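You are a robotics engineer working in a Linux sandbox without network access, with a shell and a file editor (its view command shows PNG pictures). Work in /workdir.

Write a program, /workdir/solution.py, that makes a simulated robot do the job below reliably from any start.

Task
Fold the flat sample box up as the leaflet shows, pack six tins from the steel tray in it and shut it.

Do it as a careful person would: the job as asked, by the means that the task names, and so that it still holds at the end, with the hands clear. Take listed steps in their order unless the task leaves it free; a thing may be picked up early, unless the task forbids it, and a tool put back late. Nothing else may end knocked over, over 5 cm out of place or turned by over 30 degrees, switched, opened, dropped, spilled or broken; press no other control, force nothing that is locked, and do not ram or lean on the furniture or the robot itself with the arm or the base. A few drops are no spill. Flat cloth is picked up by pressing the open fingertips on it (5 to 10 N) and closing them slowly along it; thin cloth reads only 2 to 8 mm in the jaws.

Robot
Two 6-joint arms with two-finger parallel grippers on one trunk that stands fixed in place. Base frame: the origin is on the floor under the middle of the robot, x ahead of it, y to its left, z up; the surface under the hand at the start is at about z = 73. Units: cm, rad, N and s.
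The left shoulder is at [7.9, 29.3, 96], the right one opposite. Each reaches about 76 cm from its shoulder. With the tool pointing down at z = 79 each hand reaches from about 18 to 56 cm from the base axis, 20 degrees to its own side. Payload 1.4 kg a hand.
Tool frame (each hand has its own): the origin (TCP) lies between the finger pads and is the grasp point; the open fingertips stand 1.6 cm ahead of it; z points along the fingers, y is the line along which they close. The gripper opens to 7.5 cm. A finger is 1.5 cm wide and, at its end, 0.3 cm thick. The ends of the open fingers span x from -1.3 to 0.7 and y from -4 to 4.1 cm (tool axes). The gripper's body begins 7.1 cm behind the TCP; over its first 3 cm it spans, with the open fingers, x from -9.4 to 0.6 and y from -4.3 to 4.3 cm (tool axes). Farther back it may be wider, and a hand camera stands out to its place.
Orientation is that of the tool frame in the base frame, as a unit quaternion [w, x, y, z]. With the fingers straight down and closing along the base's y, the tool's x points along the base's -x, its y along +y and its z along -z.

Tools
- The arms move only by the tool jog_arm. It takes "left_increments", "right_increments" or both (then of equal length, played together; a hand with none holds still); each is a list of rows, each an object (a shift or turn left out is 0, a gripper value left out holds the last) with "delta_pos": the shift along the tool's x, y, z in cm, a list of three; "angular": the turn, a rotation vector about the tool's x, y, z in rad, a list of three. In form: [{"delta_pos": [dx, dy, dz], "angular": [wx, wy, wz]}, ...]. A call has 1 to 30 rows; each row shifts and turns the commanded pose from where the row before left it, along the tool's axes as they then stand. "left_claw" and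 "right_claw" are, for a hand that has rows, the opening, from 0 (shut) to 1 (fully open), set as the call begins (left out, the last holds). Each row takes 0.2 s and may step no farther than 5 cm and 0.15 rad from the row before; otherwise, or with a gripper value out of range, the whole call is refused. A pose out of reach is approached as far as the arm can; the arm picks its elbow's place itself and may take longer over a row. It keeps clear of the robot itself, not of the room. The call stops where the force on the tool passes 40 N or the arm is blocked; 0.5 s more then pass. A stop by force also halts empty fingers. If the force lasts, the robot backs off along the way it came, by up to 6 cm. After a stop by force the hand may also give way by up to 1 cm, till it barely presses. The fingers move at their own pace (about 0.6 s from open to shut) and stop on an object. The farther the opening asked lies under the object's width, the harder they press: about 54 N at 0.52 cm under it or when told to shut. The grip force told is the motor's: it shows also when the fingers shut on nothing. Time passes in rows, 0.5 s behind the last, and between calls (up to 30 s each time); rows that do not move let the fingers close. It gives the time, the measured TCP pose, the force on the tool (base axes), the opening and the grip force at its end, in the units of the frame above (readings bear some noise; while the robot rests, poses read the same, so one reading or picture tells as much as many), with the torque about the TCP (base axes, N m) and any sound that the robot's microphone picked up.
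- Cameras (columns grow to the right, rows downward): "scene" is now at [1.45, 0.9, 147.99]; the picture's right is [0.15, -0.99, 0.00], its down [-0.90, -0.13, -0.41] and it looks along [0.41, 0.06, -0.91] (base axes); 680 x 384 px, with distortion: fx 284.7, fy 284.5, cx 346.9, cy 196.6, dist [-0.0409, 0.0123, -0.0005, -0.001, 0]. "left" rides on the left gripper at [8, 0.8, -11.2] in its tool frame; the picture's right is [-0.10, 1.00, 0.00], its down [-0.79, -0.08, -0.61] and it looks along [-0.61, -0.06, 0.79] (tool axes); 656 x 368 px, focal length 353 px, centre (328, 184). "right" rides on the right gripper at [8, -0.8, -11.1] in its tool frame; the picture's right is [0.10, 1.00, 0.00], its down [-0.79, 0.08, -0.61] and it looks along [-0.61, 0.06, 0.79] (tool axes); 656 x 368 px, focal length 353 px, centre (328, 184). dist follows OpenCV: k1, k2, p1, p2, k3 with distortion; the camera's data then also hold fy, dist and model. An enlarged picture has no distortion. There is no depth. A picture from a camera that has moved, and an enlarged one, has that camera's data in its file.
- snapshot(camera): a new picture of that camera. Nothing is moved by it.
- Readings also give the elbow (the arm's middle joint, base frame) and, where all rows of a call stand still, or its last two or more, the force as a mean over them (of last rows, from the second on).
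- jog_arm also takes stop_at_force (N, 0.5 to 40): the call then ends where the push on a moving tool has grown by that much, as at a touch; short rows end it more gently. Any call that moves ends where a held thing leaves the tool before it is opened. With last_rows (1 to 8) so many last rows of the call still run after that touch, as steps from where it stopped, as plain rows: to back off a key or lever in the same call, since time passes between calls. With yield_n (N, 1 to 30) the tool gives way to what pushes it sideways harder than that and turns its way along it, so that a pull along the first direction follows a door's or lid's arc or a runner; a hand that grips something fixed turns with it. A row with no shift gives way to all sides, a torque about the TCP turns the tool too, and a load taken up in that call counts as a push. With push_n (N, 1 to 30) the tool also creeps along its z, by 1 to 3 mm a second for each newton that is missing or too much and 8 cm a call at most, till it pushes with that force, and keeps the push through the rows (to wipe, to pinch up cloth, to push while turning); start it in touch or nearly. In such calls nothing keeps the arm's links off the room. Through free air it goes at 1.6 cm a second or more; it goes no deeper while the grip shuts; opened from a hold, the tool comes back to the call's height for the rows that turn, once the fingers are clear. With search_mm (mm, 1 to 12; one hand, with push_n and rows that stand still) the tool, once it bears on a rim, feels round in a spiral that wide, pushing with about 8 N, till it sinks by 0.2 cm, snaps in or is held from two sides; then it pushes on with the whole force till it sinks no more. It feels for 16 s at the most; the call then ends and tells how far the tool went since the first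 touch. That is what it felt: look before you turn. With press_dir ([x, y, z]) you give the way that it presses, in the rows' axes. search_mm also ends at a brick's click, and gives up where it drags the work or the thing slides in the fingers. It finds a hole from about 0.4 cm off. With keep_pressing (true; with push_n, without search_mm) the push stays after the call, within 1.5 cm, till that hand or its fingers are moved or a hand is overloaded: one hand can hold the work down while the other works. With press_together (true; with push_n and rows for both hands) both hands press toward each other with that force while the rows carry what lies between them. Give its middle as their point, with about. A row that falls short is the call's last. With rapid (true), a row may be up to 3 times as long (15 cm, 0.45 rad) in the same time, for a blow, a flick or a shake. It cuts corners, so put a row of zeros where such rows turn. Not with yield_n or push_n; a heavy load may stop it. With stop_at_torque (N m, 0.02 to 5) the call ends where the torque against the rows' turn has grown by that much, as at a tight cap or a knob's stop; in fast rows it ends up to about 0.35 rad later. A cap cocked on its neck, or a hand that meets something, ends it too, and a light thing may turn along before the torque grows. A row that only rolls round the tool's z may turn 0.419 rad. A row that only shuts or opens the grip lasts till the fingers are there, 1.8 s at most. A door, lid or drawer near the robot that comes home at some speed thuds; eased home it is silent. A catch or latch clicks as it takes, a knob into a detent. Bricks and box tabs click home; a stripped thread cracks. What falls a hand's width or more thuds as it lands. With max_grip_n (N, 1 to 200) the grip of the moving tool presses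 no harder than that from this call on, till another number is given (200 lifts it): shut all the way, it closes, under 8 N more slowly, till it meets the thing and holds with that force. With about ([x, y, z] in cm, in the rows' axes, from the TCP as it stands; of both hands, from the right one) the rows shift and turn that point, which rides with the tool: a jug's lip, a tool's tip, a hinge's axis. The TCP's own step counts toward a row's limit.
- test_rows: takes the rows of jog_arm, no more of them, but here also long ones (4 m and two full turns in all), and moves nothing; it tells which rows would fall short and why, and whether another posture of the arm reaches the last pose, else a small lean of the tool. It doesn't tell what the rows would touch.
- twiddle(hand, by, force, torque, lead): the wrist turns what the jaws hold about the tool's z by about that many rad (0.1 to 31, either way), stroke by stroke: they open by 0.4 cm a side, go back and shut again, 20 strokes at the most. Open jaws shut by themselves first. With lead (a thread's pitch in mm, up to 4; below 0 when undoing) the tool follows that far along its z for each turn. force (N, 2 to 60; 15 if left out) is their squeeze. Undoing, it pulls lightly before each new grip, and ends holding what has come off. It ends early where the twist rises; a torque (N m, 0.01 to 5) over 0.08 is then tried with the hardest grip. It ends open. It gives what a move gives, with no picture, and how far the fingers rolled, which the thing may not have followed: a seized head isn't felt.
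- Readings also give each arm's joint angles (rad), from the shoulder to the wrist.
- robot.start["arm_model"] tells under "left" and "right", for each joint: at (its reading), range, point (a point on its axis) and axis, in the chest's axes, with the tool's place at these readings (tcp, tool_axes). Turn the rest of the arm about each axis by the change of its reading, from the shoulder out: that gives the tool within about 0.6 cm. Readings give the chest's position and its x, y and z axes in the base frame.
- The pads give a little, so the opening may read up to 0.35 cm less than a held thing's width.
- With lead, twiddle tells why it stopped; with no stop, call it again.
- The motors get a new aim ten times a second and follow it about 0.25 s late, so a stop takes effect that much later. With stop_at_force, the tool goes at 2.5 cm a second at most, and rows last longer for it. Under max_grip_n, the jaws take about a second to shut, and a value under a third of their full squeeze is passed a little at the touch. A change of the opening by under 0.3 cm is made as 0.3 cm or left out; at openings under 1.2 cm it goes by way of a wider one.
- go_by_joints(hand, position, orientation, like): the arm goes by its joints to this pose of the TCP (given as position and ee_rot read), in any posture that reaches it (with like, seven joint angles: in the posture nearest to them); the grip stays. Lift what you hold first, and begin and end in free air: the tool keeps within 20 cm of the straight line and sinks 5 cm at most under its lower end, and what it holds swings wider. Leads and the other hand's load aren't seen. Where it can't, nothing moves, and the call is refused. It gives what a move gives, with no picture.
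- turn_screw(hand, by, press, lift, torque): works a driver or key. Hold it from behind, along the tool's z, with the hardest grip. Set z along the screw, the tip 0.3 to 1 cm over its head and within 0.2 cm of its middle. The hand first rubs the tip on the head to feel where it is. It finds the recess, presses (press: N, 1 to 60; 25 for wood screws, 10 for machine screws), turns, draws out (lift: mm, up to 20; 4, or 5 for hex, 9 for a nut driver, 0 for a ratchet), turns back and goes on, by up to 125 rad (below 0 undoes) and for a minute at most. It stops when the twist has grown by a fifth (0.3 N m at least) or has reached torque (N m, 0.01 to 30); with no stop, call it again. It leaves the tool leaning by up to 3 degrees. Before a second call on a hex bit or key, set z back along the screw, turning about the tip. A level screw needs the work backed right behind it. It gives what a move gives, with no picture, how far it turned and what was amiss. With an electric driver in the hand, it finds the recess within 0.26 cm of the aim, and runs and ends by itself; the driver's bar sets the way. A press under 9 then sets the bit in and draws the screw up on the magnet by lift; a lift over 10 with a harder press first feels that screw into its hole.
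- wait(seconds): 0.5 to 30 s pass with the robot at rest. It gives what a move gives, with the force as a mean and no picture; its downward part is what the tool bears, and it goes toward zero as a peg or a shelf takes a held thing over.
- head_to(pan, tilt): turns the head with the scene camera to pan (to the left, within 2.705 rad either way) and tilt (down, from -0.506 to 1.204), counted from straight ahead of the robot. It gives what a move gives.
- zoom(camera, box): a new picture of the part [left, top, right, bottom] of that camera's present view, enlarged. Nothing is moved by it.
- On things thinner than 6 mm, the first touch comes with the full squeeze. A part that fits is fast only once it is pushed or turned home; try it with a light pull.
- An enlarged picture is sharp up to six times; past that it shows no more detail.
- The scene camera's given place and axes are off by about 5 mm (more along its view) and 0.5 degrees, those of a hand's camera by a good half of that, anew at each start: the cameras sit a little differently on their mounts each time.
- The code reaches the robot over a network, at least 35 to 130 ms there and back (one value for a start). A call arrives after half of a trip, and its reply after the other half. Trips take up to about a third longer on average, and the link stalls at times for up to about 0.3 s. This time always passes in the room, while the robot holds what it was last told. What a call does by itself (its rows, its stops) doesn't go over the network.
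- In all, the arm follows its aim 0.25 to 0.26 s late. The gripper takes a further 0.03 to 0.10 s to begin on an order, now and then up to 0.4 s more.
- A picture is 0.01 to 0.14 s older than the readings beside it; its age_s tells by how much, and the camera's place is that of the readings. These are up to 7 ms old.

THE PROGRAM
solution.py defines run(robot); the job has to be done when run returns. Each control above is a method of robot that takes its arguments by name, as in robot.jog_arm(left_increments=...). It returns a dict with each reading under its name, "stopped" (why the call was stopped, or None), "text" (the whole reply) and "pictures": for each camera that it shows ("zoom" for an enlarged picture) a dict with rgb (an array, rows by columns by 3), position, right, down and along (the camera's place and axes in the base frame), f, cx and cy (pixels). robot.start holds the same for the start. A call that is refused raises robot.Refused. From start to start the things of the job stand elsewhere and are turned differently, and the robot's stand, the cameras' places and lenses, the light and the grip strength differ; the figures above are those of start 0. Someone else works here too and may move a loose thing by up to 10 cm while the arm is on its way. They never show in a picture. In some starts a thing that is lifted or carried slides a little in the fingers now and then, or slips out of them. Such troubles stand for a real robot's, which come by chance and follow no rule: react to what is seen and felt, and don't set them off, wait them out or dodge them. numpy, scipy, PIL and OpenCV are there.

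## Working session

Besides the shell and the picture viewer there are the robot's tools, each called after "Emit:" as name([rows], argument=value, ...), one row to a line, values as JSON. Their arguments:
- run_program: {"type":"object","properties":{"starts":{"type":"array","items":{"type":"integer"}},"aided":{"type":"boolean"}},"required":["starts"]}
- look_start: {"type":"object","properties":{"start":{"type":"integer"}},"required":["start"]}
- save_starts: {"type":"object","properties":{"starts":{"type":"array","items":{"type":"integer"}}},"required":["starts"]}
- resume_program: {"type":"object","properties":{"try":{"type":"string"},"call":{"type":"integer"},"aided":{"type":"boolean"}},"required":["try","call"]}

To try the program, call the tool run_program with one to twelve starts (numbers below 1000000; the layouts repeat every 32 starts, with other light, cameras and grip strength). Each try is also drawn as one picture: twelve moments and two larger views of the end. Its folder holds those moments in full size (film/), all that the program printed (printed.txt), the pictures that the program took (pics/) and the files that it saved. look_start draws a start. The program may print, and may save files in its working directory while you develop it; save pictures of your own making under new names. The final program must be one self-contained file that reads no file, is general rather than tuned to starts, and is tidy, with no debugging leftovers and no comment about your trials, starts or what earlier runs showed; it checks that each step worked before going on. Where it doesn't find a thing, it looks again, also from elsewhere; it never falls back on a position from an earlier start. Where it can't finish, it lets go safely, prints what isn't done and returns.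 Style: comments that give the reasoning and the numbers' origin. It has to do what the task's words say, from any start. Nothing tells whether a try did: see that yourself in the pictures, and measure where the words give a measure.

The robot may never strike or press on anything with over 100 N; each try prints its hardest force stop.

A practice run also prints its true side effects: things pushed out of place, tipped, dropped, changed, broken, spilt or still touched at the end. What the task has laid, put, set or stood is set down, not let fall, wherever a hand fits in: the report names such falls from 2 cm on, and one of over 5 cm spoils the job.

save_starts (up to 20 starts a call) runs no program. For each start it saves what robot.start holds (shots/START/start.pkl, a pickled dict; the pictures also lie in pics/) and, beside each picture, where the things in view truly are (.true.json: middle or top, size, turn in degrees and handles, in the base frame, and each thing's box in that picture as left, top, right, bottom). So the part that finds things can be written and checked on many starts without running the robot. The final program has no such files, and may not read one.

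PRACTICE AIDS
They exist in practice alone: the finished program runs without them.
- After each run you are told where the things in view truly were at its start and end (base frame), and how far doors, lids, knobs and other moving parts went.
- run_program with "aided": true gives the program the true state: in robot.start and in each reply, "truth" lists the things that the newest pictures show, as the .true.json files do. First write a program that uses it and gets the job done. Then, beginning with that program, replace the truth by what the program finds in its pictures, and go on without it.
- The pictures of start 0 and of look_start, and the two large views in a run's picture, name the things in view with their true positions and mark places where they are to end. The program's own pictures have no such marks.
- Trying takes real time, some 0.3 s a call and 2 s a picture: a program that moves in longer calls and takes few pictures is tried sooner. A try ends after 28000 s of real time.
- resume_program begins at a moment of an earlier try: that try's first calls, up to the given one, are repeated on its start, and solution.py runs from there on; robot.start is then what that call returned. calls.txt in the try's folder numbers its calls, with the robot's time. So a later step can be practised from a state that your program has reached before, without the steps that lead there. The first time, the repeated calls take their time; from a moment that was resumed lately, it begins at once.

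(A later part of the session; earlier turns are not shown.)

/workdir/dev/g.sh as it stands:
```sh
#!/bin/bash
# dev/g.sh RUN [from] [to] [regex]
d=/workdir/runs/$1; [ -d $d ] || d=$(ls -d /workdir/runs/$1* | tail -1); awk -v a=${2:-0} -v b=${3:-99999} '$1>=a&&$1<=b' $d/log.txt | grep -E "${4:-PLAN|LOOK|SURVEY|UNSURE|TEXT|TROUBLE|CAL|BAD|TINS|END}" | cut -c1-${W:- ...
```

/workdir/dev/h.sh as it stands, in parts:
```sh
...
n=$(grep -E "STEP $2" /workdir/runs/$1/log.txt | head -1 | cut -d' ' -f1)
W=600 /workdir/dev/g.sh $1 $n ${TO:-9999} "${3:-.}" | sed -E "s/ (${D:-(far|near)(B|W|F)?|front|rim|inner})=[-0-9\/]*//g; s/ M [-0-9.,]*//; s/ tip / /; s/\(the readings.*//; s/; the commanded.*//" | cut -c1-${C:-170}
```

```bash
cd /workdir; cat dev/src/e_zroom.py; cat dev/src/b_card.py | sed -n 1,80p
```

```text
# ---------------------------------------------------------------- keeping clear
def finger_section(z):
    """A finger's slanted edge (x) and its thickness at this z."""
    zs, slanted, _, thick = np.array(FINGER[::-1]).T
    return np.interp(z, zs, slanted), np.interp(z, zs, thick)


def build_balls():
    """Balls that cover the hand: x, y, z, radius, room to keep, and which jaw carries them (or 0)."""
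    balls = []
    for z in (1.45, 0.9, 0.3, -0.4, -1.2, -2.1, -3.1, -4.3, -5.6):
        slanted, thick = finger_section(z)
        radius = thick / 2
        for x in np.linspace(slanted + radius, 0.7 - radius, 2 + int((0.7 - slanted) / max(1.0, thick))):
            balls += [(x, side * radius, z, radius, 0.25 + 0.05 * (1.6 - z), side) for side in (1, -1)]
    balls += [(x, y, -8.3, 1.9, 0.8, 0) for x in (-7.6, -5.3, -3.1, -0.9) for y in (-3, 0, 3)]
    balls += [(-4.4, 0, -12.5, 3.4, 1.2, 0), (-4.4, 0, -16.6, 4.3, 1.5, 0), (8.1, 0, -12.4, 3.5, 1.2, 0),
              (1, 0, -13.5, 1.7, 1.2, 0), (4, 0, -13.5, 1.7, 1.2, 0)]
    return np.array(balls)


HAND_BALLS = build_balls()
LINK_RADII = np.array([6, 6, 6, 6.5, 5.5, 5, 5, 5, 5])
RADII = np.r_[HAND_BALLS[:, 3], LINK_RADII]
KEEP = np.r_[HAND_BALLS[:, 4], np.full(len(LINK_RADII), 1.5)]
ON_FINGER = np.r_[HAND_BALLS[:, 5] != 0, np.zeros(len(LINK_RADII), bool)]
AT_TIP = np.r_[HAND_BALLS[:, 2] > 0, np.zeros(len(LINK_RADII), bool)]
ON_HAND = np.arange(len(RADII)) < len(HAND_BALLS)
# The robot stops its arms well short of each other and of its body; test_rows tells by how much.
APART = RADII + np.r_[np.where(HAND_BALLS[:-5, 5] != 0, 1.25, 1.5), 1.25, 3.5, 1, 1, 1, np.full(len(LINK_RADII), 2.1)]
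BULKY = (RADII > 0.7) | (np.r_[HAND_BALLS[:, 2], LINK_RADII * 0] > 1)
PLATE_FRONT, PLATE_TOP = 16.5, 91  # of the plate that carries the arms
BODY_MARGIN = 1.7  # beyond the room that the hand keeps from all else
ROBOT_BODY = [Slab([(-20, -52), (PLATE_FRONT, -52), (PLATE_FRONT, 52), (-20, 52)], 82.5, PLATE_TOP),
              Slab([(-8, -8), (8, -8), (8, 8), (-8, 8)], 0, 160)]  # the trunk and the head's mast


def arm_balls(hand, poses, q, opening):
    """The centres of the balls that cover hand and arm, for any number of poses."""
    local = HAND_BALLS[:, :3] + np.outer(HAND_BALLS[:, 5], Y) * opening / 2
    on_hand = np.einsum("...ij,nj->...ni", poses[..., :3, :3], local) + poses[..., None, :3, 3]
    out = np.stack([np.cos(q[..., 0]), SIGN[hand] * np.sin(q[..., 0]), 0 * q[..., 0]], -1)
    shoulder = arm_base(hand) + SHOULDER_OUT * out + SHOULDER_Z * Z
    lean, slope = q[..., 1:2], q[..., 1:2] + q[..., 2:3] - FOREARM_BEND
    elbow = shoulder + UPPER_ARM * (np.sin(lean) * out + np.cos(lean) * Z)
    wrist = elbow + FOREARM * (np.sin(slope) * out + np.cos(slope) * Z)
    links = [shoulder + t * (elbow - shoulder) for t in (0.25, 0.5, 0.75, 1)] + [elbow + t * (wrist - elbow) for t in np.linspace(0.2, 1, 5)]
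    return np.concatenate([on_hand, np.stack(links, -2)], -2)


class Stage:
    """One moment of a move: the jaws' opening, the panels' places, what the fingers may touch, and the other arm's balls."""

    def __init__(self, opening, frames, touched=(), other=None):
        self.opening, self.frames, self.touched, self.other = opening, frames, touched, other


BEST_PLACE = (41, -21, 6)  # x, y and yaw at which the arms' kinematics allow every step


class Room:
    """The table's front edge and the things that stand about."""

    def __init__(self):
        self.put_edge(0)
        self.offsets = dict.fromkeys(HANDS, np.zeros(6))  # of the arms' joints
        self.astray = dict.fromkeys(HANDS, np.zeros(3))  # by how much the robot misplaces each hand over the box
        self.leniency = 0.0  # how much of the room to keep from the card and the table's edge is waived
        self.tray, self.tray_parts, self.standing = None, [], []
        self.loose = []  # the middles of the tins that are yet to be packed
        self.packed = []  # and of those that are, in the box frame

    def put_edge(self, edge):
        self.edge, self.table = edge, Slab([(edge, -150), (200, -150), (200, 150), (edge, 150)], 0, TABLE_Z)

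    def put_tray(self, pose):
        """The tray measures 24 by 16 cm, and its rim is 1.2 cm high."""
        def slab(x, y, height):
            return Slab(apply(pose, box_corners(x, y, (0,))[[0, 1, 3, 2]])[:, :2], TABLE_Z, TABLE_Z + height)

        self.tray, self.tray_parts = pose, [slab((-12, 12), (-8, 8), TRAY_FLOOR)]
        for s in (1, -1):
            self.tray_parts += [slab((11.6 * s, 12 * s), (-8, 8), 1.2), slab((-12, 12), (7.6 * s, 8 * s), 1.2)]

    def obstacles(self):
        return [*self.standing, *self.tray_parts, *map(Drum, self.loose)]

    def margin(self, frames):
        """By how much the box would lie safely on the table like this, and clear of the other things."""
        outline = place_cuts(frames, np.arange(0, len(CUT_PANEL), 4))[0]
        floor = apply(frames["floor"], [[0, 0, 0], [0, -6, 0]])  # the lid draws the weight 6 cm back
        edge = self.edge - 2 * self.leniency
        return min(floor[0, 0] - edge - 6, floor[1, 0] - edge - 3, *(slab.distance(outline).min() for slab in self.obstacles()))

    def places(self, yaws):
        """Poses for the box on the table, beginning with those where both hands reach it best. Farther out they come sparser."""
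        grid = np.array(list(product(np.arange(30.5, 51, 1.5), np.arange(-33, 4, 1.5), yaws)))
        away = np.linalg.norm((grid - BEST_PLACE) / [2, 2.5, 9], axis=1)
        away += 1.5 * np.maximum(away - 2, 0) * np.any((grid[:, :2] - grid[0, :2]) % 3, axis=1)
        return [frame(rot(Z * rad(yaw)), [x, y, TABLE_Z]) for x, y, yaw in grid[np.argsort(away)]]

    def reach(self, hand, poses):
        return arm_angles(hand, poses, self.offsets[hand])

    def clearance(self, hand, poses, q, stage):
        """The least room to spare round the arm at each of these poses, in cm."""
        balls = arm_balls(hand, poses, q, stage.opening)
        gaps = np.where(ON_FINGER & ("table" in stage.touched), 9, self.table.distance(balls))
        for slab in self.obstacles():
            gaps = np.minimum(gaps, slab.distance(balls))
        for middle in self.packed:
            gap = Drum(apply(stage.frames["floor"], middle)).distance(balls)
            gaps = np.minimum(gaps, np.where(AT_TIP & ("tin" in stage.touched), 9, gap))
        for slab in ROBOT_BODY:
            gaps = np.minimum(gaps, np.where(ON_HAND, slab.distance(balls) - BODY_MARGIN, 99))
        for name, panel in NET.items():
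            gap = panel.distance(apply(inverse(stage.frames[name]), balls)) + self.leniency
            gaps = np.minimum(gaps, np.where(ON_FINGER & (name in stage.touched), 9, gap))
        return np.minimum((gaps - RADII - KEEP).min(1), self.apart(hand, balls, stage.other, BULKY))

    def apart(self, hand, balls, other, counted):
        """The room to spare from the other arm. Truly, the arms may be a little closer than the robot lets them seem."""
        least = np.full(len(balls), np.inf)
        if other is not None and len(balls):
            theirs = other.reshape(-1, len(RADII), 3)[:, counted]
            for shift, slack in ((0, 1.0), (self.astray[hand] - self.astray[OTHER[hand]], 0)):
                gaps = cdist(balls[:, counted].reshape(-1, 3) + shift, theirs.reshape(-1, 3)) - np.tile(APART[counted], len(theirs))
                least = np.minimum(least, (gaps.min(1).reshape(len(balls), -1) - APART[counted]).min(1) + slack)
        return least

    def spare(self, hand, poses, stages):
        """For each candidate's poses (one per stage): the least room to spare, in cm.

        A twentieth of a radian to a joint's limit counts as a centimetre.
        """
        q, room = self.reach(hand, poses)
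        steady = np.abs(np.diff(q, axis=1)).max((1, 2), initial=0) < 2.5
        spare = np.where(steady, 20 * room.min(1) - 1, -9.0)
        for k, stage in enumerate(stages):
            if stage.other is not None:  # a quick test with the biggest balls rules most out
                spare = np.minimum(spare, self.apart(hand, arm_balls(hand, poses[:, k], q[:, k], stage.opening), stage.other, RADII > 3))
        for k, stage in enumerate(stages):
            live = np.flatnonzero(spare > 0)
            spare[live] = np.minimum(spare[live], self.clearance(hand, poses[live, k], q[live, k], stage))
        return spare


def leanings(tilts, bearings=12, rolls=12):
    """Tool orientations: each tilt from straight down, toward every bearing, at every roll."""
    down = np.diag([-1.0, 1, -1])
    return np.array([rot(rad(tilt) * np.array([np.cos(b), np.sin(b), 0])) @ rot(Z * roll) @ down
                     for tilt in tilts for b in np.linspace(0, 2 * np.pi, bearings if tilt else 1, endpoint=False)
                     for roll in np.linspace(0, 2 * np.pi, rolls, endpoint=False)])


def slant(turns):
    return np.arccos(-turns[..., 2, 2].clip(-1, 1))


def frames_of(turns, places):
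    poses = np.zeros(np.broadcast_shapes(turns.shape[:-2], np.shape(places)[:-1]) + (4, 4))
    poses[..., :3, :3], poses[..., :3, 3], poses[..., 3, 3] = turns, places, 1
    return poses


def finger_edges(opening, sides=(1, -1)):
    """Points along the four long edges of the fingers, in the tool frame."""
    z = np.arange(1.6, -6.2, -0.25)
    slanted, thick = finger_section(z)
    return np.vstack([np.column_stack([x, side * (opening / 2 + y), z])
                      for side in sides for x in (slanted, 0 * z + 0.7) for y in (0 * z, thick)])


def touching(turns, place, name, point, face, opening=0.0, sides=(1, -1)):
    """Tool poses with the fingertips at a point of a panel, drawn back till they just touch it.

    Place is the panel's frame, and face is 1 for its upper face and -1 for its underside.
    Also gives how far up the finger the touch may come, if angles are off by 5 degrees.
    """
    tip = np.array([0, np.mean(sides) * (opening / 2 + 0.14), TIP])
    local = finger_edges(opening, sides) - tip
    edges = local @ np.swapaxes(place[:3, :3].T @ turns, 1, 2) + [*point, 0]
    depths = np.where(NET[name].outside(edges) < 0, -face * edges[..., 2], -9)
    up = -local[(depths - 0.09 * local[:, 2]).argmax(1), 2]
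    seat = np.array([*point, CARD * (face > 0)]) + np.outer(face * np.maximum(depths.max(1), 0), Z)
    return frames_of(turns, apply(place, seat) - turns @ tip), up


# ---------------------------------------------------------------- the card
# Box frame: the origin is under the middle of the floor panel, v (its y) runs
# toward the front wall, u (its x) toward the "far" side, z up. The net was
# measured in rectified, enlarged pictures of the flat box (cm).
CARD = 0.3
SIDE_U, SIDE_TOP = 9.65, 14.62
EAR_V, WALL_V = 7.33, 7.66
RIM_V, INNER_V, INNER_END = 12.56, 13.24, 17.9
WING_U, FLAP_V, FLAP_END = 9.21, -26.9, -31.1
TIN_RADIUS, TIN_HEIGHT = 2.3, 2.2


class Slab:
    """A convex outline between two heights."""

    def __init__(self, outline, low, high):
        self.outline, self.low, self.high = np.array(outline, float), low, high
        self.ends = np.roll(self.outline, -1, axis=0)
        along = unit(self.ends - self.outline)
        area = np.sum(self.outline[:, 0] * self.ends[:, 1] - self.outline[:, 1] * self.ends[:, 0])
        self.normals = np.sign(area) * np.column_stack([along[:, 1], -along[:, 0]])
        self.offsets = np.sum(self.outline * self.normals, 1)

    def outside(self, points):
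        """How far points lie outside the outline."""
        return (points[..., :2] @ self.normals.T - self.offsets).max(-1)

    def distance(self, points):
        side, over = self.outside(points), np.maximum(self.low - points[..., 2], points[..., 2] - self.high)
        return np.where((side > 0) & (over > 0), np.hypot(side, over), np.maximum(side, over))


class Drum(Slab):
    """The body of a tin that stands upright."""

    def __init__(self, middle):
        self.middle, self.low, self.high = middle, middle[2] - TIN_HEIGHT / 2, middle[2] + TIN_HEIGHT / 2

    def outside(self, points):
        return np.linalg.norm(points[..., :2] - self.middle[:2], axis=-1) - TIN_RADIUS

    def corners(self):
        return np.array([self.middle + rot(Z * angle) @ [TIN_RADIUS + 0.2, 0, z * TIN_HEIGHT / 2]
                         for angle in rad(np.arange(0, 360, 30)) for z in (1, -1)])


class Panel(Slab):
    """A rigid piece of the net, hinged to its parent along a crease."""

    def __init__(self, parent, pivot, outward, outline, creases):
        super().__init__(outline, 0, CARD)
        self.parent = parent
        self.pivot = np.array([*pivot, CARD / 2])
        self.outward = np.array([*outward, 0.0])
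        self.axis = np.cross(self.outward, Z)  # a positive turn lifts the panel
        self.cuts = [cut for i, cut in enumerate(zip(self.outline, self.ends, self.normals)) if i not in creases]


def build_net():
    def band(w0, v0, w1, v1):
        return [(w0, v0), (w1, v1), (-w1, v1), (-w0, v0)]

    net = {"floor": Panel(None, (0, 0), (1, 0), band(SIDE_U, -WALL_V, SIDE_U, WALL_V), (0, 1, 2, 3))}
    net["front"] = Panel("floor", (0, WALL_V), (0, 1), band(9.87, WALL_V, 9.87, RIM_V), (1, 3))
    net["rim"] = Panel("front", (0, RIM_V), (0, 1), band(9.45, RIM_V, 9.4, INNER_V), (1, 3))
    net["inner"] = Panel("rim", (0, INNER_V), (0, 1), band(9.4, INNER_V, 9.08, INNER_END), (1, 3))
    net["back"] = Panel("floor", (0, -WALL_V), (0, -1), band(9.72, -WALL_V, 9.72, -RIM_V), (1, 3))
    net["lid"] = Panel("back", (0, -RIM_V), (0, -1), band(9.3, -RIM_V, 9.3, FLAP_V), (0, 1, 2, 3))
    net["flap"] = Panel("lid", (0, FLAP_V), (0, -1), band(8.7, FLAP_V, 7.72, FLAP_END), (3,))
    wing = [(WING_U, -13.35), (10.1, -13.55), (10.7, -13.95), (11.8, -15.05), (12.6, -16.3),
            (13.35, -17.8), (13.35, -24.75), (WING_U, -26.45)]
    for name, s in (("far", 1), ("near", -1)):
        side = [(SIDE_U, -EAR_V), (SIDE_TOP, -EAR_V), (SIDE_TOP, EAR_V), (SIDE_U, EAR_V)]
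        net[name] = Panel("floor", (s * SIDE_U, 0), (s, 0), np.multiply(side, (s, 1)), (0, 2, 3))
        ear = [(10.05, EAR_V), (14.43, EAR_V), (14.43, 11.15), (13.4, 13.15), (10.05, 13.15)]
        for end, e in (("front", 1), ("back", -1)):
            net[f"{name} {end} ear"] = Panel(name, (0, e * EAR_V), (0, e), np.multiply(ear, (s, e)), (0,))
        net[f"{name} wing"] = Panel("lid", (s * WING_U, 0), (s, 0), np.multiply(wing, (s, 1)), (7,))
```

```bash
cd /workdir; n=$(grep "STEP folding the far front" runs/069_start59/log.txt | head -1 | cut -d' ' -f1); W=230 dev/g.sh 069_start59 $n $((n+62)) . | sed -E "s/ M [-0-9.,]*//"
```

```text
278 TINS 6 edge 35.8 tray 58,11,130 stand ['70,-60,96,-7'] loose 6 packed []
278 STEP folding the far front ear in t=387 real=682
278 PLAN right m0.1 z -0.1,0.0,-1.0 | at -3,16,2 z 0.3,-0.7,-0.6
279 l tip -3.0,14.5,3.4 z 0.30,-0.73,-0.62 e -0.1,-0.2,-0.3 F 1,0,4 w 0.0 45
280 check l 92/100 w0/256 s85 box 43.1,-20.5,8.9 41.5,-20.9,7.0 far=82/83 farF=-6/-6 farB=82 near=81/81 nearF=-5/-4 nearB=81/80
281 l tip -3.2,14.6,1.0 z 0.30,-0.73,-0.62 e -0.2,-0.1,-0.2 F -0,1,3 w 0.0 45
282 l tip -3.2,14.7,0.4 z 0.30,-0.73,-0.62 e -0.2,-0.1,-0.0 F 0,2,5 w 0.0 45
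283 l tip -3.0,14.6,0.4 z 0.30,-0.73,-0.61 e -0.1,-0.2,0.2 F -1,3,4 w 0.0 45
284 l tip -2.9,14.3,0.5 z 0.31,-0.74,-0.60 e -0.1,-0.4,0.4 F -1,2,4 w 0.0 44
285 l tip -2.8,14.2,0.4 z 0.31,-0.74,-0.59 e 0.1,-0.4,0.6 F -1,2,5 w 0.0 45
286 l tip -2.7,14.1,0.3 z 0.31,-0.75,-0.58 e 0.2,-0.6,0.8 F -1,3,7 w 0.0 44
287 l tip -3.5,14.9,-0.8 z 0.28,-0.73,-0.62 e 3.0,-5.1,5.8 F -4,7,24 w 0.0 45
288 l tip -3.6,14.7,-0.4 z 0.28,-0.74,-0.62 e 3.0,-5.2,5.8 F -0,0,16 w 0.0 45
289 r tip 11.2,11.8,6.6 z -0.07,0.00,-1.00 e 0.1,-0.1,0.2 F 0,0,2 w 2.54 0
290 check r 30/34 w0/296 s26 box 43.0,-20.4,7.5 41.5,-21.0,7.0 far=82/83 farF=-6/-6 farB=82/82 near=80/81 nearF=-5/-4 nearB=81
291 r tip 10.7,11.9,2.2 z -0.06,0.00,-1.00 e 0.1,0.0,-0.1 F -9,-1,-0 w 2.54 0
292 r tip 10.5,11.9,2.2 z -0.07,0.00,-1.00 e 0.1,0.1,-0.2 F 2,0,-0 w 0.0 21
292 TROUBLE the jaws have missed the card ['fold_ear', 'turn']
293 r tip 10.5,11.9,2.2 z -0.07,-0.00,-1.00 e -0.0,0.0,-0.1 F -3,-2,0 w 0.0 21
294 r tip 10.8,12.0,7.1 z -0.07,-0.00,-1.00 e 0.1,0.1,-0.0 F 9,2,1 w 0.0 21
295 l tip -3.5,14.2,0.3 z 0.31,-0.74,-0.60 e 0.4,-0.3,0.8 F 1,-1,2 w 0.0 45
296 l tip -5.1,17.4,3.5 z 0.30,-0.73,-0.61 e -0.0,0.0,-0.1 F 1,-2,-5 w 0.0 45
297 l tip -5.5,59.6,24.0 z 0.00,-0.01,-1.00 e -0.2,-0.0,-0.4 F 2,-1,-1 w 0.0 45
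298 r tip -14.2,-23.7,24.1 z 0.00,0.00,-1.00 e 0.1,0.3,-0.3 F -3,3,-2 w 0.0 22
300 SURVEY  291/299 w3/915 s283 r262 box 48.1,-11.5,20.6 46.7,-11.7,20.0 far=78 farF=-6 farB=82 near=80/81 nearF=-4 nearB=81/80
301 TINS 6 edge 35.8 tray 58,12,130 stand ['71,-53,102,-6'] loose 6 packed []
301 STEP folding the far front ear in t=425 real=730
301 PLAN slide right at -10,0,4 z 0.2,0.0,-1.0 | at -11,0,8 z 0.2,0.0,-1.0 to 44.0,-24.0,13.0
302 r tip -10.6,0.1,6.4 z 0.18,0.01,-0.98 e 0.2,0.1,-0.2 F 0,0,2 w 3.5 0
303 check r 46/54 w2/274 s38 box 48.4,-11.8,21.1 46.7,-11.7,20.0 far=78 farF=-5 farB=82/82 near=80/81 nearF=-4/-4 nearB=81/80
304 r tip -9.8,0.0,2.2 z 0.18,0.00,-0.98 e 0.2,0.0,0.1 F -0,0,2 w 3.5 0
305 r tip -9.7,-0.0,2.1 z 0.18,0.00,-0.98 e 0.2,-0.0,0.0 F -3,-0,1 w 0.23 24
306 r tip -17.9,-8.3,2.0 z 0.19,-0.03,-0.98 e 0.4,0.1,-0.2 F 4,1,-0 w 0.23 24
307 r tip -18.0,-8.3,2.0 z 0.18,-0.03,-0.98 e 0.3,0.0,-0.2 F 3,0,-2 w 3.53 0
308 r tip -18.7,-8.2,6.6 z 0.18,-0.03,-0.98 e 0.4,0.0,-0.0 F -1,-0,-3 w 3.53 0
309 r tip -16.4,-18.8,24.2 z 0.00,-0.00,-1.00 e 0.2,-0.1,-0.2 F -5,4,-2 w 3.53 0
311 SURVEY  250/254 w3/922 s248 box 44.2,-23.5,13.3 42.8,-23.7,13.0 far=78 farF=-6 farB=82/82 near=78/79 nearF=-4 nearB=81/80
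312 TINS 6 edge 35.8 tray 58,12,130 stand ['71,-61,98,-6'] loose 6 packed []
312 PLAN slide right at -10,0,4 z 0.2,0.0,-1.0 | at -11,0,8 z 0.2,0.0,-1.0 to 44.0,-21.0,20.0
313 r tip -10.9,-0.1,6.4 z 0.20,0.01,-0.98 e 0.0,-0.1,-0.1 F 3,1,-0 w 3.53 0
314 check r 48/55 w4/280 s40 box 44.6,-23.7,14.2 42.8,-23.7,13.0 far=78 farF=-5 farB=82/82 near=78/79 nearF=-4/-4 nearB=81/80
315 r tip -10.0,-0.0,2.2 z 0.20,-0.00,-0.98 e 0.1,0.0,0.1 F 0,1,3 w 3.53 0
316 r tip -9.9,0.1,2.1 z 0.20,-0.00,-0.98 e 0.1,0.1,-0.1 F -1,1,0 w 0.23 27
317 r tip -9.5,1.7,2.1 z 0.21,0.02,-0.98 e 0.3,-0.0,-0.0 F -2,-0,1 w 0.23 27
318 r tip -9.7,1.8,2.1 z 0.20,0.02,-0.98 e 0.1,0.0,-0.1 F 3,0,-1 w 3.53 0
319 r tip -10.5,1.7,6.4 z 0.20,0.02,-0.98 e 0.2,0.1,-0.2 F 0,-1,-3 w 3.53 0
320 r tip -19.9,-19.5,24.2 z 0.00,-0.00,-1.00 e -0.1,-0.1,-0.2 F -4,5,-2 w 3.53 0
322 SURVEY  232/241 w4/922 s226 box 44.1,-20.9,18.7 42.7,-21.1,18.0 far=77 farF=-6 farB=82/82 near=78/78 nearF=-4/-4 nearB=81/80
323 TINS 6 edge 35.8 tray 58,12,130 stand ['71,-61,98,-6'] loose 6 packed []
323 PLAN slide right at -10,0,4 z 0.2,0.0,-1.0 | at -11,0,8 z 0.2,0.0,-1.0 to 42.5,-21.0,6.0
324 r tip -10.7,0.2,6.5 z 0.21,0.00,-0.98 e 0.2,0.2,-0.0 F -2,0,2 w 3.53 0
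325 check r 56/56 w2/277 s54 box 44.5,-21.1,19.7 42.7,-21.1,18.0 far=78 farF=-5 farB=82/82 near=78/78 nearF=-4/-4 nearB=81/80
326 r tip -9.8,-0.1,2.1 z 0.21,-0.00,-0.98 e 0.2,-0.1,-0.0 F -1,0,2 w 3.53 0
327 r tip -9.7,-0.0,2.1 z 0.21,-0.00,-0.98 e 0.4,-0.0,-0.0 F 1,-1,0 w 0.23 28
328 r tip -11.2,3.3,2.1 z 0.21,-0.05,-0.98 e 0.4,0.1,-0.1 F -3,-1,1 w 0.23 28
329 r tip -11.3,3.2,2.1 z 0.21,-0.05,-0.98 e 0.4,0.0,-0.1 F -0,0,-2 w 3.53 0
330 r tip -12.0,3.4,6.4 z 0.21,-0.05,-0.98 e 0.5,-0.1,-0.2 F 0,0,-4 w 3.53 0
331 r tip -13.1,-23.6,24.3 z -0.00,-0.01,-1.00 e 0.0,0.2,-0.1 F -5,3,-3 w 3.53 0
333 SURVEY  280/292 w2/938 s273 box 42.5,-20.3,5.7 41.1,-20.5,5.0 far=77 farF=-6 farB=83/82 near=77/78 nearF=-4 nearB=80/80
334 TINS 6 edge 35.8 tray 58,12,130 stand ['71,-60,96,-7'] loose 6 packed []
334 PLAN slide right at -10,0,4 z 0.2,0.0,-1.0 | at -11,0,8 z 0.2,0.0,-1.0 to 42.5,-22.5,6.0
335 r tip -10.8,0.4,6.3 z 0.22,0.01,-0.98 e 0.3,0.4,-0.2 F 3,1,-1 w 3.53 0
336 check r 50/56 w4/271 s42 box 43.0,-20.7,6.8 41.1,-20.5,5.0 far=78 farF=-6 farB=83/82 near=77/78 nearF=-4/-4 nearB=80/80
337 r tip -9.9,0.2,2.1 z 0.22,-0.00,-0.98 e 0.2,0.2,-0.0 F 0,0,2 w 3.53 0
338 r tip -9.8,0.3,2.0 z 0.22,-0.00,-0.98 e 0.3,0.3,-0.1 F -0,-0,0 w 0.23 29
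339 r tip -10.6,-1.4,2.0 z 0.22,-0.00,-0.97 e 0.2,0.2,-0.1 F 3,1,-0 w 0.23 29
340 r tip -10.6,-1.4,2.0 z 0.22,-0.00,-0.97 e 0.2,0.2,-0.1 F -1,1,-0 w 3.53 0
```

```bash
cd /workdir; W=200 dev/g.sh 069_start59 341 440 . | sed -E "s/ M [-0-9.,]*//" | grep -vE "TINS" | head -90
```

```text
341 r tip -11.4,-1.2,6.3 z 0.22,0.00,-0.97 e 0.3,0.3,-0.2 F -0,-0,-2 w 3.53 0
342 r tip -12.8,-22.3,24.2 z 0.00,-0.01,-1.00 e 0.1,-0.0,-0.2 F -4,3,-2 w 3.53 0
344 SURVEY  263/265 w2/937 s263 box 42.5,-22.0,5.8 41.0,-22.2,5.0 far=77 farF=-6 farB=83/82 near=77/77 nearF=-4 nearB=80/80
345 PLAN right m0.1 z -0.1,-0.0,-1.0 | at -3,16,2 z 0.3,-0.7,-0.6
346 l tip -3.0,14.7,3.7 z 0.32,-0.72,-0.62 e -0.0,0.0,0.0 F 1,0,2 w 0.0 44
347 check l 92/102 w0/268 s84 box 42.5,-21.9,7.4 41.0,-22.2,5.0 far=77/78 farF=-6/-6 farB=83 near=77/77 nearF=-6/-4 nearB=80/80
348 l tip -2.9,14.7,1.2 z 0.32,-0.72,-0.61 e 0.0,-0.1,0.1 F 0,2,0 w 0.0 45
349 l tip -3.0,14.7,0.6 z 0.32,-0.72,-0.62 e -0.1,-0.1,0.1 F 1,0,3 w 0.0 45
350 l tip -3.0,14.6,0.4 z 0.32,-0.72,-0.61 e -0.1,-0.1,0.2 F 0,2,5 w 0.0 44
351 l tip -2.9,14.5,0.4 z 0.32,-0.73,-0.61 e 0.0,-0.2,0.4 F 1,1,4 w 0.0 44
352 l tip -2.7,14.2,0.4 z 0.33,-0.73,-0.59 e 0.1,-0.4,0.6 F -1,2,5 w 0.0 45
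353 l tip -2.7,14.1,0.4 z 0.33,-0.74,-0.59 e 0.1,-0.5,0.8 F -1,2,5 w 0.0 44
354 l tip -2.7,14.1,0.3 z 0.34,-0.74,-0.58 e 0.2,-0.6,1.1 F -1,1,5 w 0.0 45
355 l tip -2.6,14.0,0.3 z 0.34,-0.74,-0.57 e 0.3,-0.7,1.2 F -2,3,8 w 0.0 45
356 l tip -3.1,14.6,-0.7 z 0.32,-0.73,-0.61 e 3.4,-5.2,6.3 F -6,8,24 w 0.0 45
357 l tip -3.2,14.6,-0.5 z 0.32,-0.73,-0.60 e 3.4,-5.3,6.2 F -2,2,19 w 0.0 45
358 r tip 11.7,11.8,6.0 z -0.09,-0.01,-1.00 e -0.1,-0.0,-0.2 F 7,1,1 w 2.64 0
359 check r 29/30 w0/278 s27 box 42.6,-21.7,6.9 41.0,-22.2,5.0 far=77/78 farF=-6/-6 farB=83/82 near=77/77 nearF=-6/-4 nearB=80
360 r tip 10.9,11.9,2.2 z -0.07,0.00,-1.00 e 0.3,0.1,0.0 F -8,-2,1 w 2.64 0
361 r tip 10.4,11.9,2.1 z -0.08,-0.00,-1.00 e 0.0,0.0,-0.3 F 7,1,-1 w 0.0 3
361 TROUBLE the jaws have missed the card ['fold_ear', 'turn']
362 r tip 10.6,12.0,2.2 z -0.07,0.00,-1.00 e 0.1,0.1,0.0 F -2,-1,2 w 0.0 3
363 r tip 10.7,12.0,6.7 z -0.08,-0.00,-1.00 e 0.1,0.1,-0.3 F 9,2,-0 w 0.0 3
364 l tip -2.9,14.0,0.3 z 0.34,-0.74,-0.58 e 0.4,-0.4,0.8 F -2,5,6 w 0.0 45
365 l tip -4.8,17.0,3.3 z 0.32,-0.73,-0.61 e -0.2,-0.2,-0.2 F 1,-3,-5 w 0.0 45
366 l tip -5.3,60.8,24.3 z -0.00,0.00,-1.00 e -0.0,0.0,-0.2 F 1,-0,-1 w 0.0 44
367 r tip -13.3,-22.7,24.0 z 0.00,0.00,-1.00 e 0.1,0.1,-0.4 F -1,1,-2 w 0.0 3
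369 SURVEY  240/241 w5/940 s236 r212 box 41.3,-17.6,6.4 40.0,-17.8,6.0 far=83 farF=-6 farB=82/82 near=77/77 nearF=-6 nearB=80/80
370 STEP folding the far front ear in t=541 real=900
370 PLAN right m-0.7 z -0.1,0.0,-1.0 | at -1,17,2 z 0.6,-0.5,-0.6
371 l tip 0.6,16.6,3.4 z 0.63,-0.47,-0.62 e 0.1,0.0,-0.2 F 1,-0,3 w 0.0 45
372 check l 122/125 w1/303 s119 box 41.2,-17.6,7.8 40.0,-17.8,6.0 far=83/83 farF=-6/-5 farB=82 near=77/77 nearF=-6/-4 nearB=80
373 l tip 0.5,16.7,1.1 z 0.63,-0.47,-0.62 e -0.0,0.1,-0.0 F -0,1,3 w 0.0 44
374 l tip 0.5,16.6,0.5 z 0.64,-0.47,-0.61 e -0.0,-0.0,0.1 F -1,2,4 w 0.0 44
375 TEXT ["left hand out of reach, approached as far as the arm can: row 1 (row 1: the arm would meet the robot's body; short by 0.4 cm and 0.0 rad)"]
375 l tip 0.5,16.6,0.5 z 0.64,-0.47,-0.61 e 0.0,0.0,0.0 F -0,2,4 w 0.0 45
375 TROUBLE a pose was out of reach ['fold_ear', 'hold', 'bear_down', 'move', 'play']
376 l tip 0.6,16.6,0.5 z 0.64,-0.47,-0.61 e 0.1,-0.0,0.0 F -0,2,4 w 0.0 44
377 l tip -1.9,18.5,4.1 z 0.63,-0.47,-0.61 e 0.0,-0.0,-0.2 F 2,-2,-5 w 0.0 44
378 l tip -3.7,56.6,24.2 z -0.01,0.01,-1.00 e -0.2,-0.0,-0.2 F -0,0,-3 w 0.0 45
380 SURVEY  239/242 w4/939 s237 box 41.3,-17.6,6.4 40.0,-17.8,6.0 far=83 farF=-6 farB=82/82 near=76/77 nearF=-6 nearB=80/80
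381 STEP folding the far front ear in t=559 real=926
381 PLAN right m-2.7 z -0.1,-0.0,-1.0 | at -1,17,2 z 0.6,-0.5,-0.6
382 l tip 0.5,16.9,3.5 z 0.63,-0.46,-0.62 e 0.0,0.3,-0.2 F -1,-0,2 w 0.0 45
383 check l 124/129 w1/300 s119 box 41.2,-17.6,7.9 40.0,-17.8,6.0 far=83/83 farF=-6/-5 farB=83 near=76/77 nearF=-5/-4 nearB=80
384 l tip 0.4,16.9,0.9 z 0.63,-0.46,-0.62 e -0.1,0.2,-0.3 F 0,1,3 w 0.0 44
385 l tip 0.6,16.6,0.5 z 0.63,-0.47,-0.62 e 0.1,0.0,0.0 F -0,2,5 w 0.0 44
386 l tip 0.6,16.5,0.4 z 0.64,-0.47,-0.61 e 0.1,-0.0,0.4 F 0,2,4 w 0.0 44
387 TEXT ["left hand out of reach, approached as far as the arm can: row 1 (row 1: the arm would meet the robot's body; short by 0.4 cm and 0.0 rad)"]
387 l tip 0.6,16.5,0.4 z 0.64,-0.47,-0.61 e 0.0,0.0,0.0 F 0,2,4 w 0.0 44
387 TROUBLE a pose was out of reach ['fold_ear', 'hold', 'bear_down', 'move', 'play']
388 l tip 0.6,16.5,0.4 z 0.64,-0.47,-0.61 e 0.0,0.0,-0.0 F -0,1,5 w 0.0 45
389 l tip -2.0,18.2,4.0 z 0.63,-0.47,-0.62 e -0.1,-0.1,-0.4 F 1,-1,-4 w 0.0 44
390 l tip -3.5,56.8,24.1 z -0.01,0.01,-1.00 e 0.0,0.2,-0.3 F -1,0,-2 w 0.0 44
392 SURVEY  237/242 w3/938 s234 box 41.4,-17.6,6.3 40.0,-17.8,6.0 far=83 farF=-6 farB=82/82 near=76/77 nearF=-5 nearB=80/80
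393 STEP folding the far front ear in t=578 real=952
393 PLAN right m-0.4 z -0.1,-0.0,-1.0 | at -1,17,2 z 0.6,-0.5,-0.6
394 l tip 0.2,16.8,3.5 z 0.63,-0.46,-0.63 e -0.2,0.2,-0.1 F -0,0,3 w 0.0 44
395 check l 120/125 w1/309 s115 box 41.3,-17.6,7.8 40.0,-17.8,6.0 far=83/83 farF=-6/-5 farB=83 near=76/77 nearF=-5/-4 nearB=80
396 l tip 0.3,16.9,0.9 z 0.63,-0.46,-0.63 e -0.2,0.2,-0.2 F -1,3,4 w 0.0 44
397 l tip 0.5,16.6,0.5 z 0.64,-0.46,-0.62 e -0.0,0.0,0.1 F -0,2,4 w 0.0 44
398 l tip 0.5,16.6,0.4 z 0.64,-0.47,-0.61 e -0.0,-0.0,0.4 F 1,1,4 w 0.0 45
399 TEXT ["left hand out of reach, approached as far as the arm can: row 1 (row 1: the arm would meet the robot's body; short by 0.4 cm and 0.0 rad)"]
399 l tip 0.5,16.6,0.4 z 0.64,-0.47,-0.61 e 0.0,0.0,0.0 F 0,1,5 w 0.0 44
399 TROUBLE a pose was out of reach ['fold_ear', 'hold', 'bear_down', 'move', 'play']
400 l tip 0.5,16.6,0.4 z 0.64,-0.47,-0.61 e 0.0,-0.0,-0.0 F -1,2,4 w 0.0 45
401 l tip -2.0,18.6,3.7 z 0.63,-0.46,-0.62 e -0.0,0.1,-0.6 F 2,-2,-5 w 0.0 45
402 l tip -3.7,56.7,24.4 z -0.02,0.01,-1.00 e 0.0,0.1,-0.0 F -3,0,-3 w 0.0 44
404 SURVEY  237/242 w4/940 s233 box 41.4,-17.6,6.3 40.1,-17.9,6.0 far=83 farF=-6 farB=82/82 near=76/77 nearF=-5 nearB=81/80
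405 STEP folding the far front ear in t=596 real=974
405 PLAN right m-1.2 z -0.1,-0.0,-1.0 | at -1,17,2 z 0.6,-0.5,-0.6
406 l tip 0.4,16.8,3.1 z 0.62,-0.46,-0.63 e -0.1,0.1,-0.5 F 0,-1,2 w 0.0 44
407 check l 120/124 w1/306 s116 box 41.3,-17.6,7.7 40.1,-17.9,6.0 far=83/83 farF=-6/-5 farB=83 near=76/77 nearF=-5/-4 nearB=81
408 l tip 0.4,16.7,0.6 z 0.62,-0.46,-0.63 e -0.1,0.1,-0.5 F 1,2,-1 w 0.0 44
409 l tip 0.5,16.5,0.4 z 0.64,-0.47,-0.61 e 0.1,-0.1,-0.0 F 0,2,5 w 0.0 44
410 TEXT ["left hand out of reach, approached as far as the arm can: row 1 (row 1: the arm would meet the robot's body; short by 0.4 cm and 0.0 rad)"]
410 l tip 0.5,16.5,0.4 z 0.64,-0.47,-0.61 e 0.0,0.0,0.0 F -1,2,5 w 0.0 44
410 TROUBLE a pose was out of reach ['fold_ear', 'hold', 'bear_down', 'move', 'play']
411 l tip 0.6,16.5,0.5 z 0.64,-0.47,-0.61 e 0.1,0.0,0.0 F 0,-0,4 w 0.0 45
412 l tip -2.0,18.7,3.8 z 0.62,-0.46,-0.63 e 0.0,0.3,-0.5 F 2,-2,-5 w 0.0 45
413 l tip -3.5,56.7,24.3 z -0.02,0.01,-1.00 e 0.3,-0.0,-0.1 F 1,0,-2 w 0.0 44
415 SURVEY  239/242 w4/937 s237 box 41.4,-17.6,6.3 40.1,-17.8,6.0 far=83 farF=-6 farB=82/82 near=76/77 nearF=-5 nearB=81/80
416 END real=999
```

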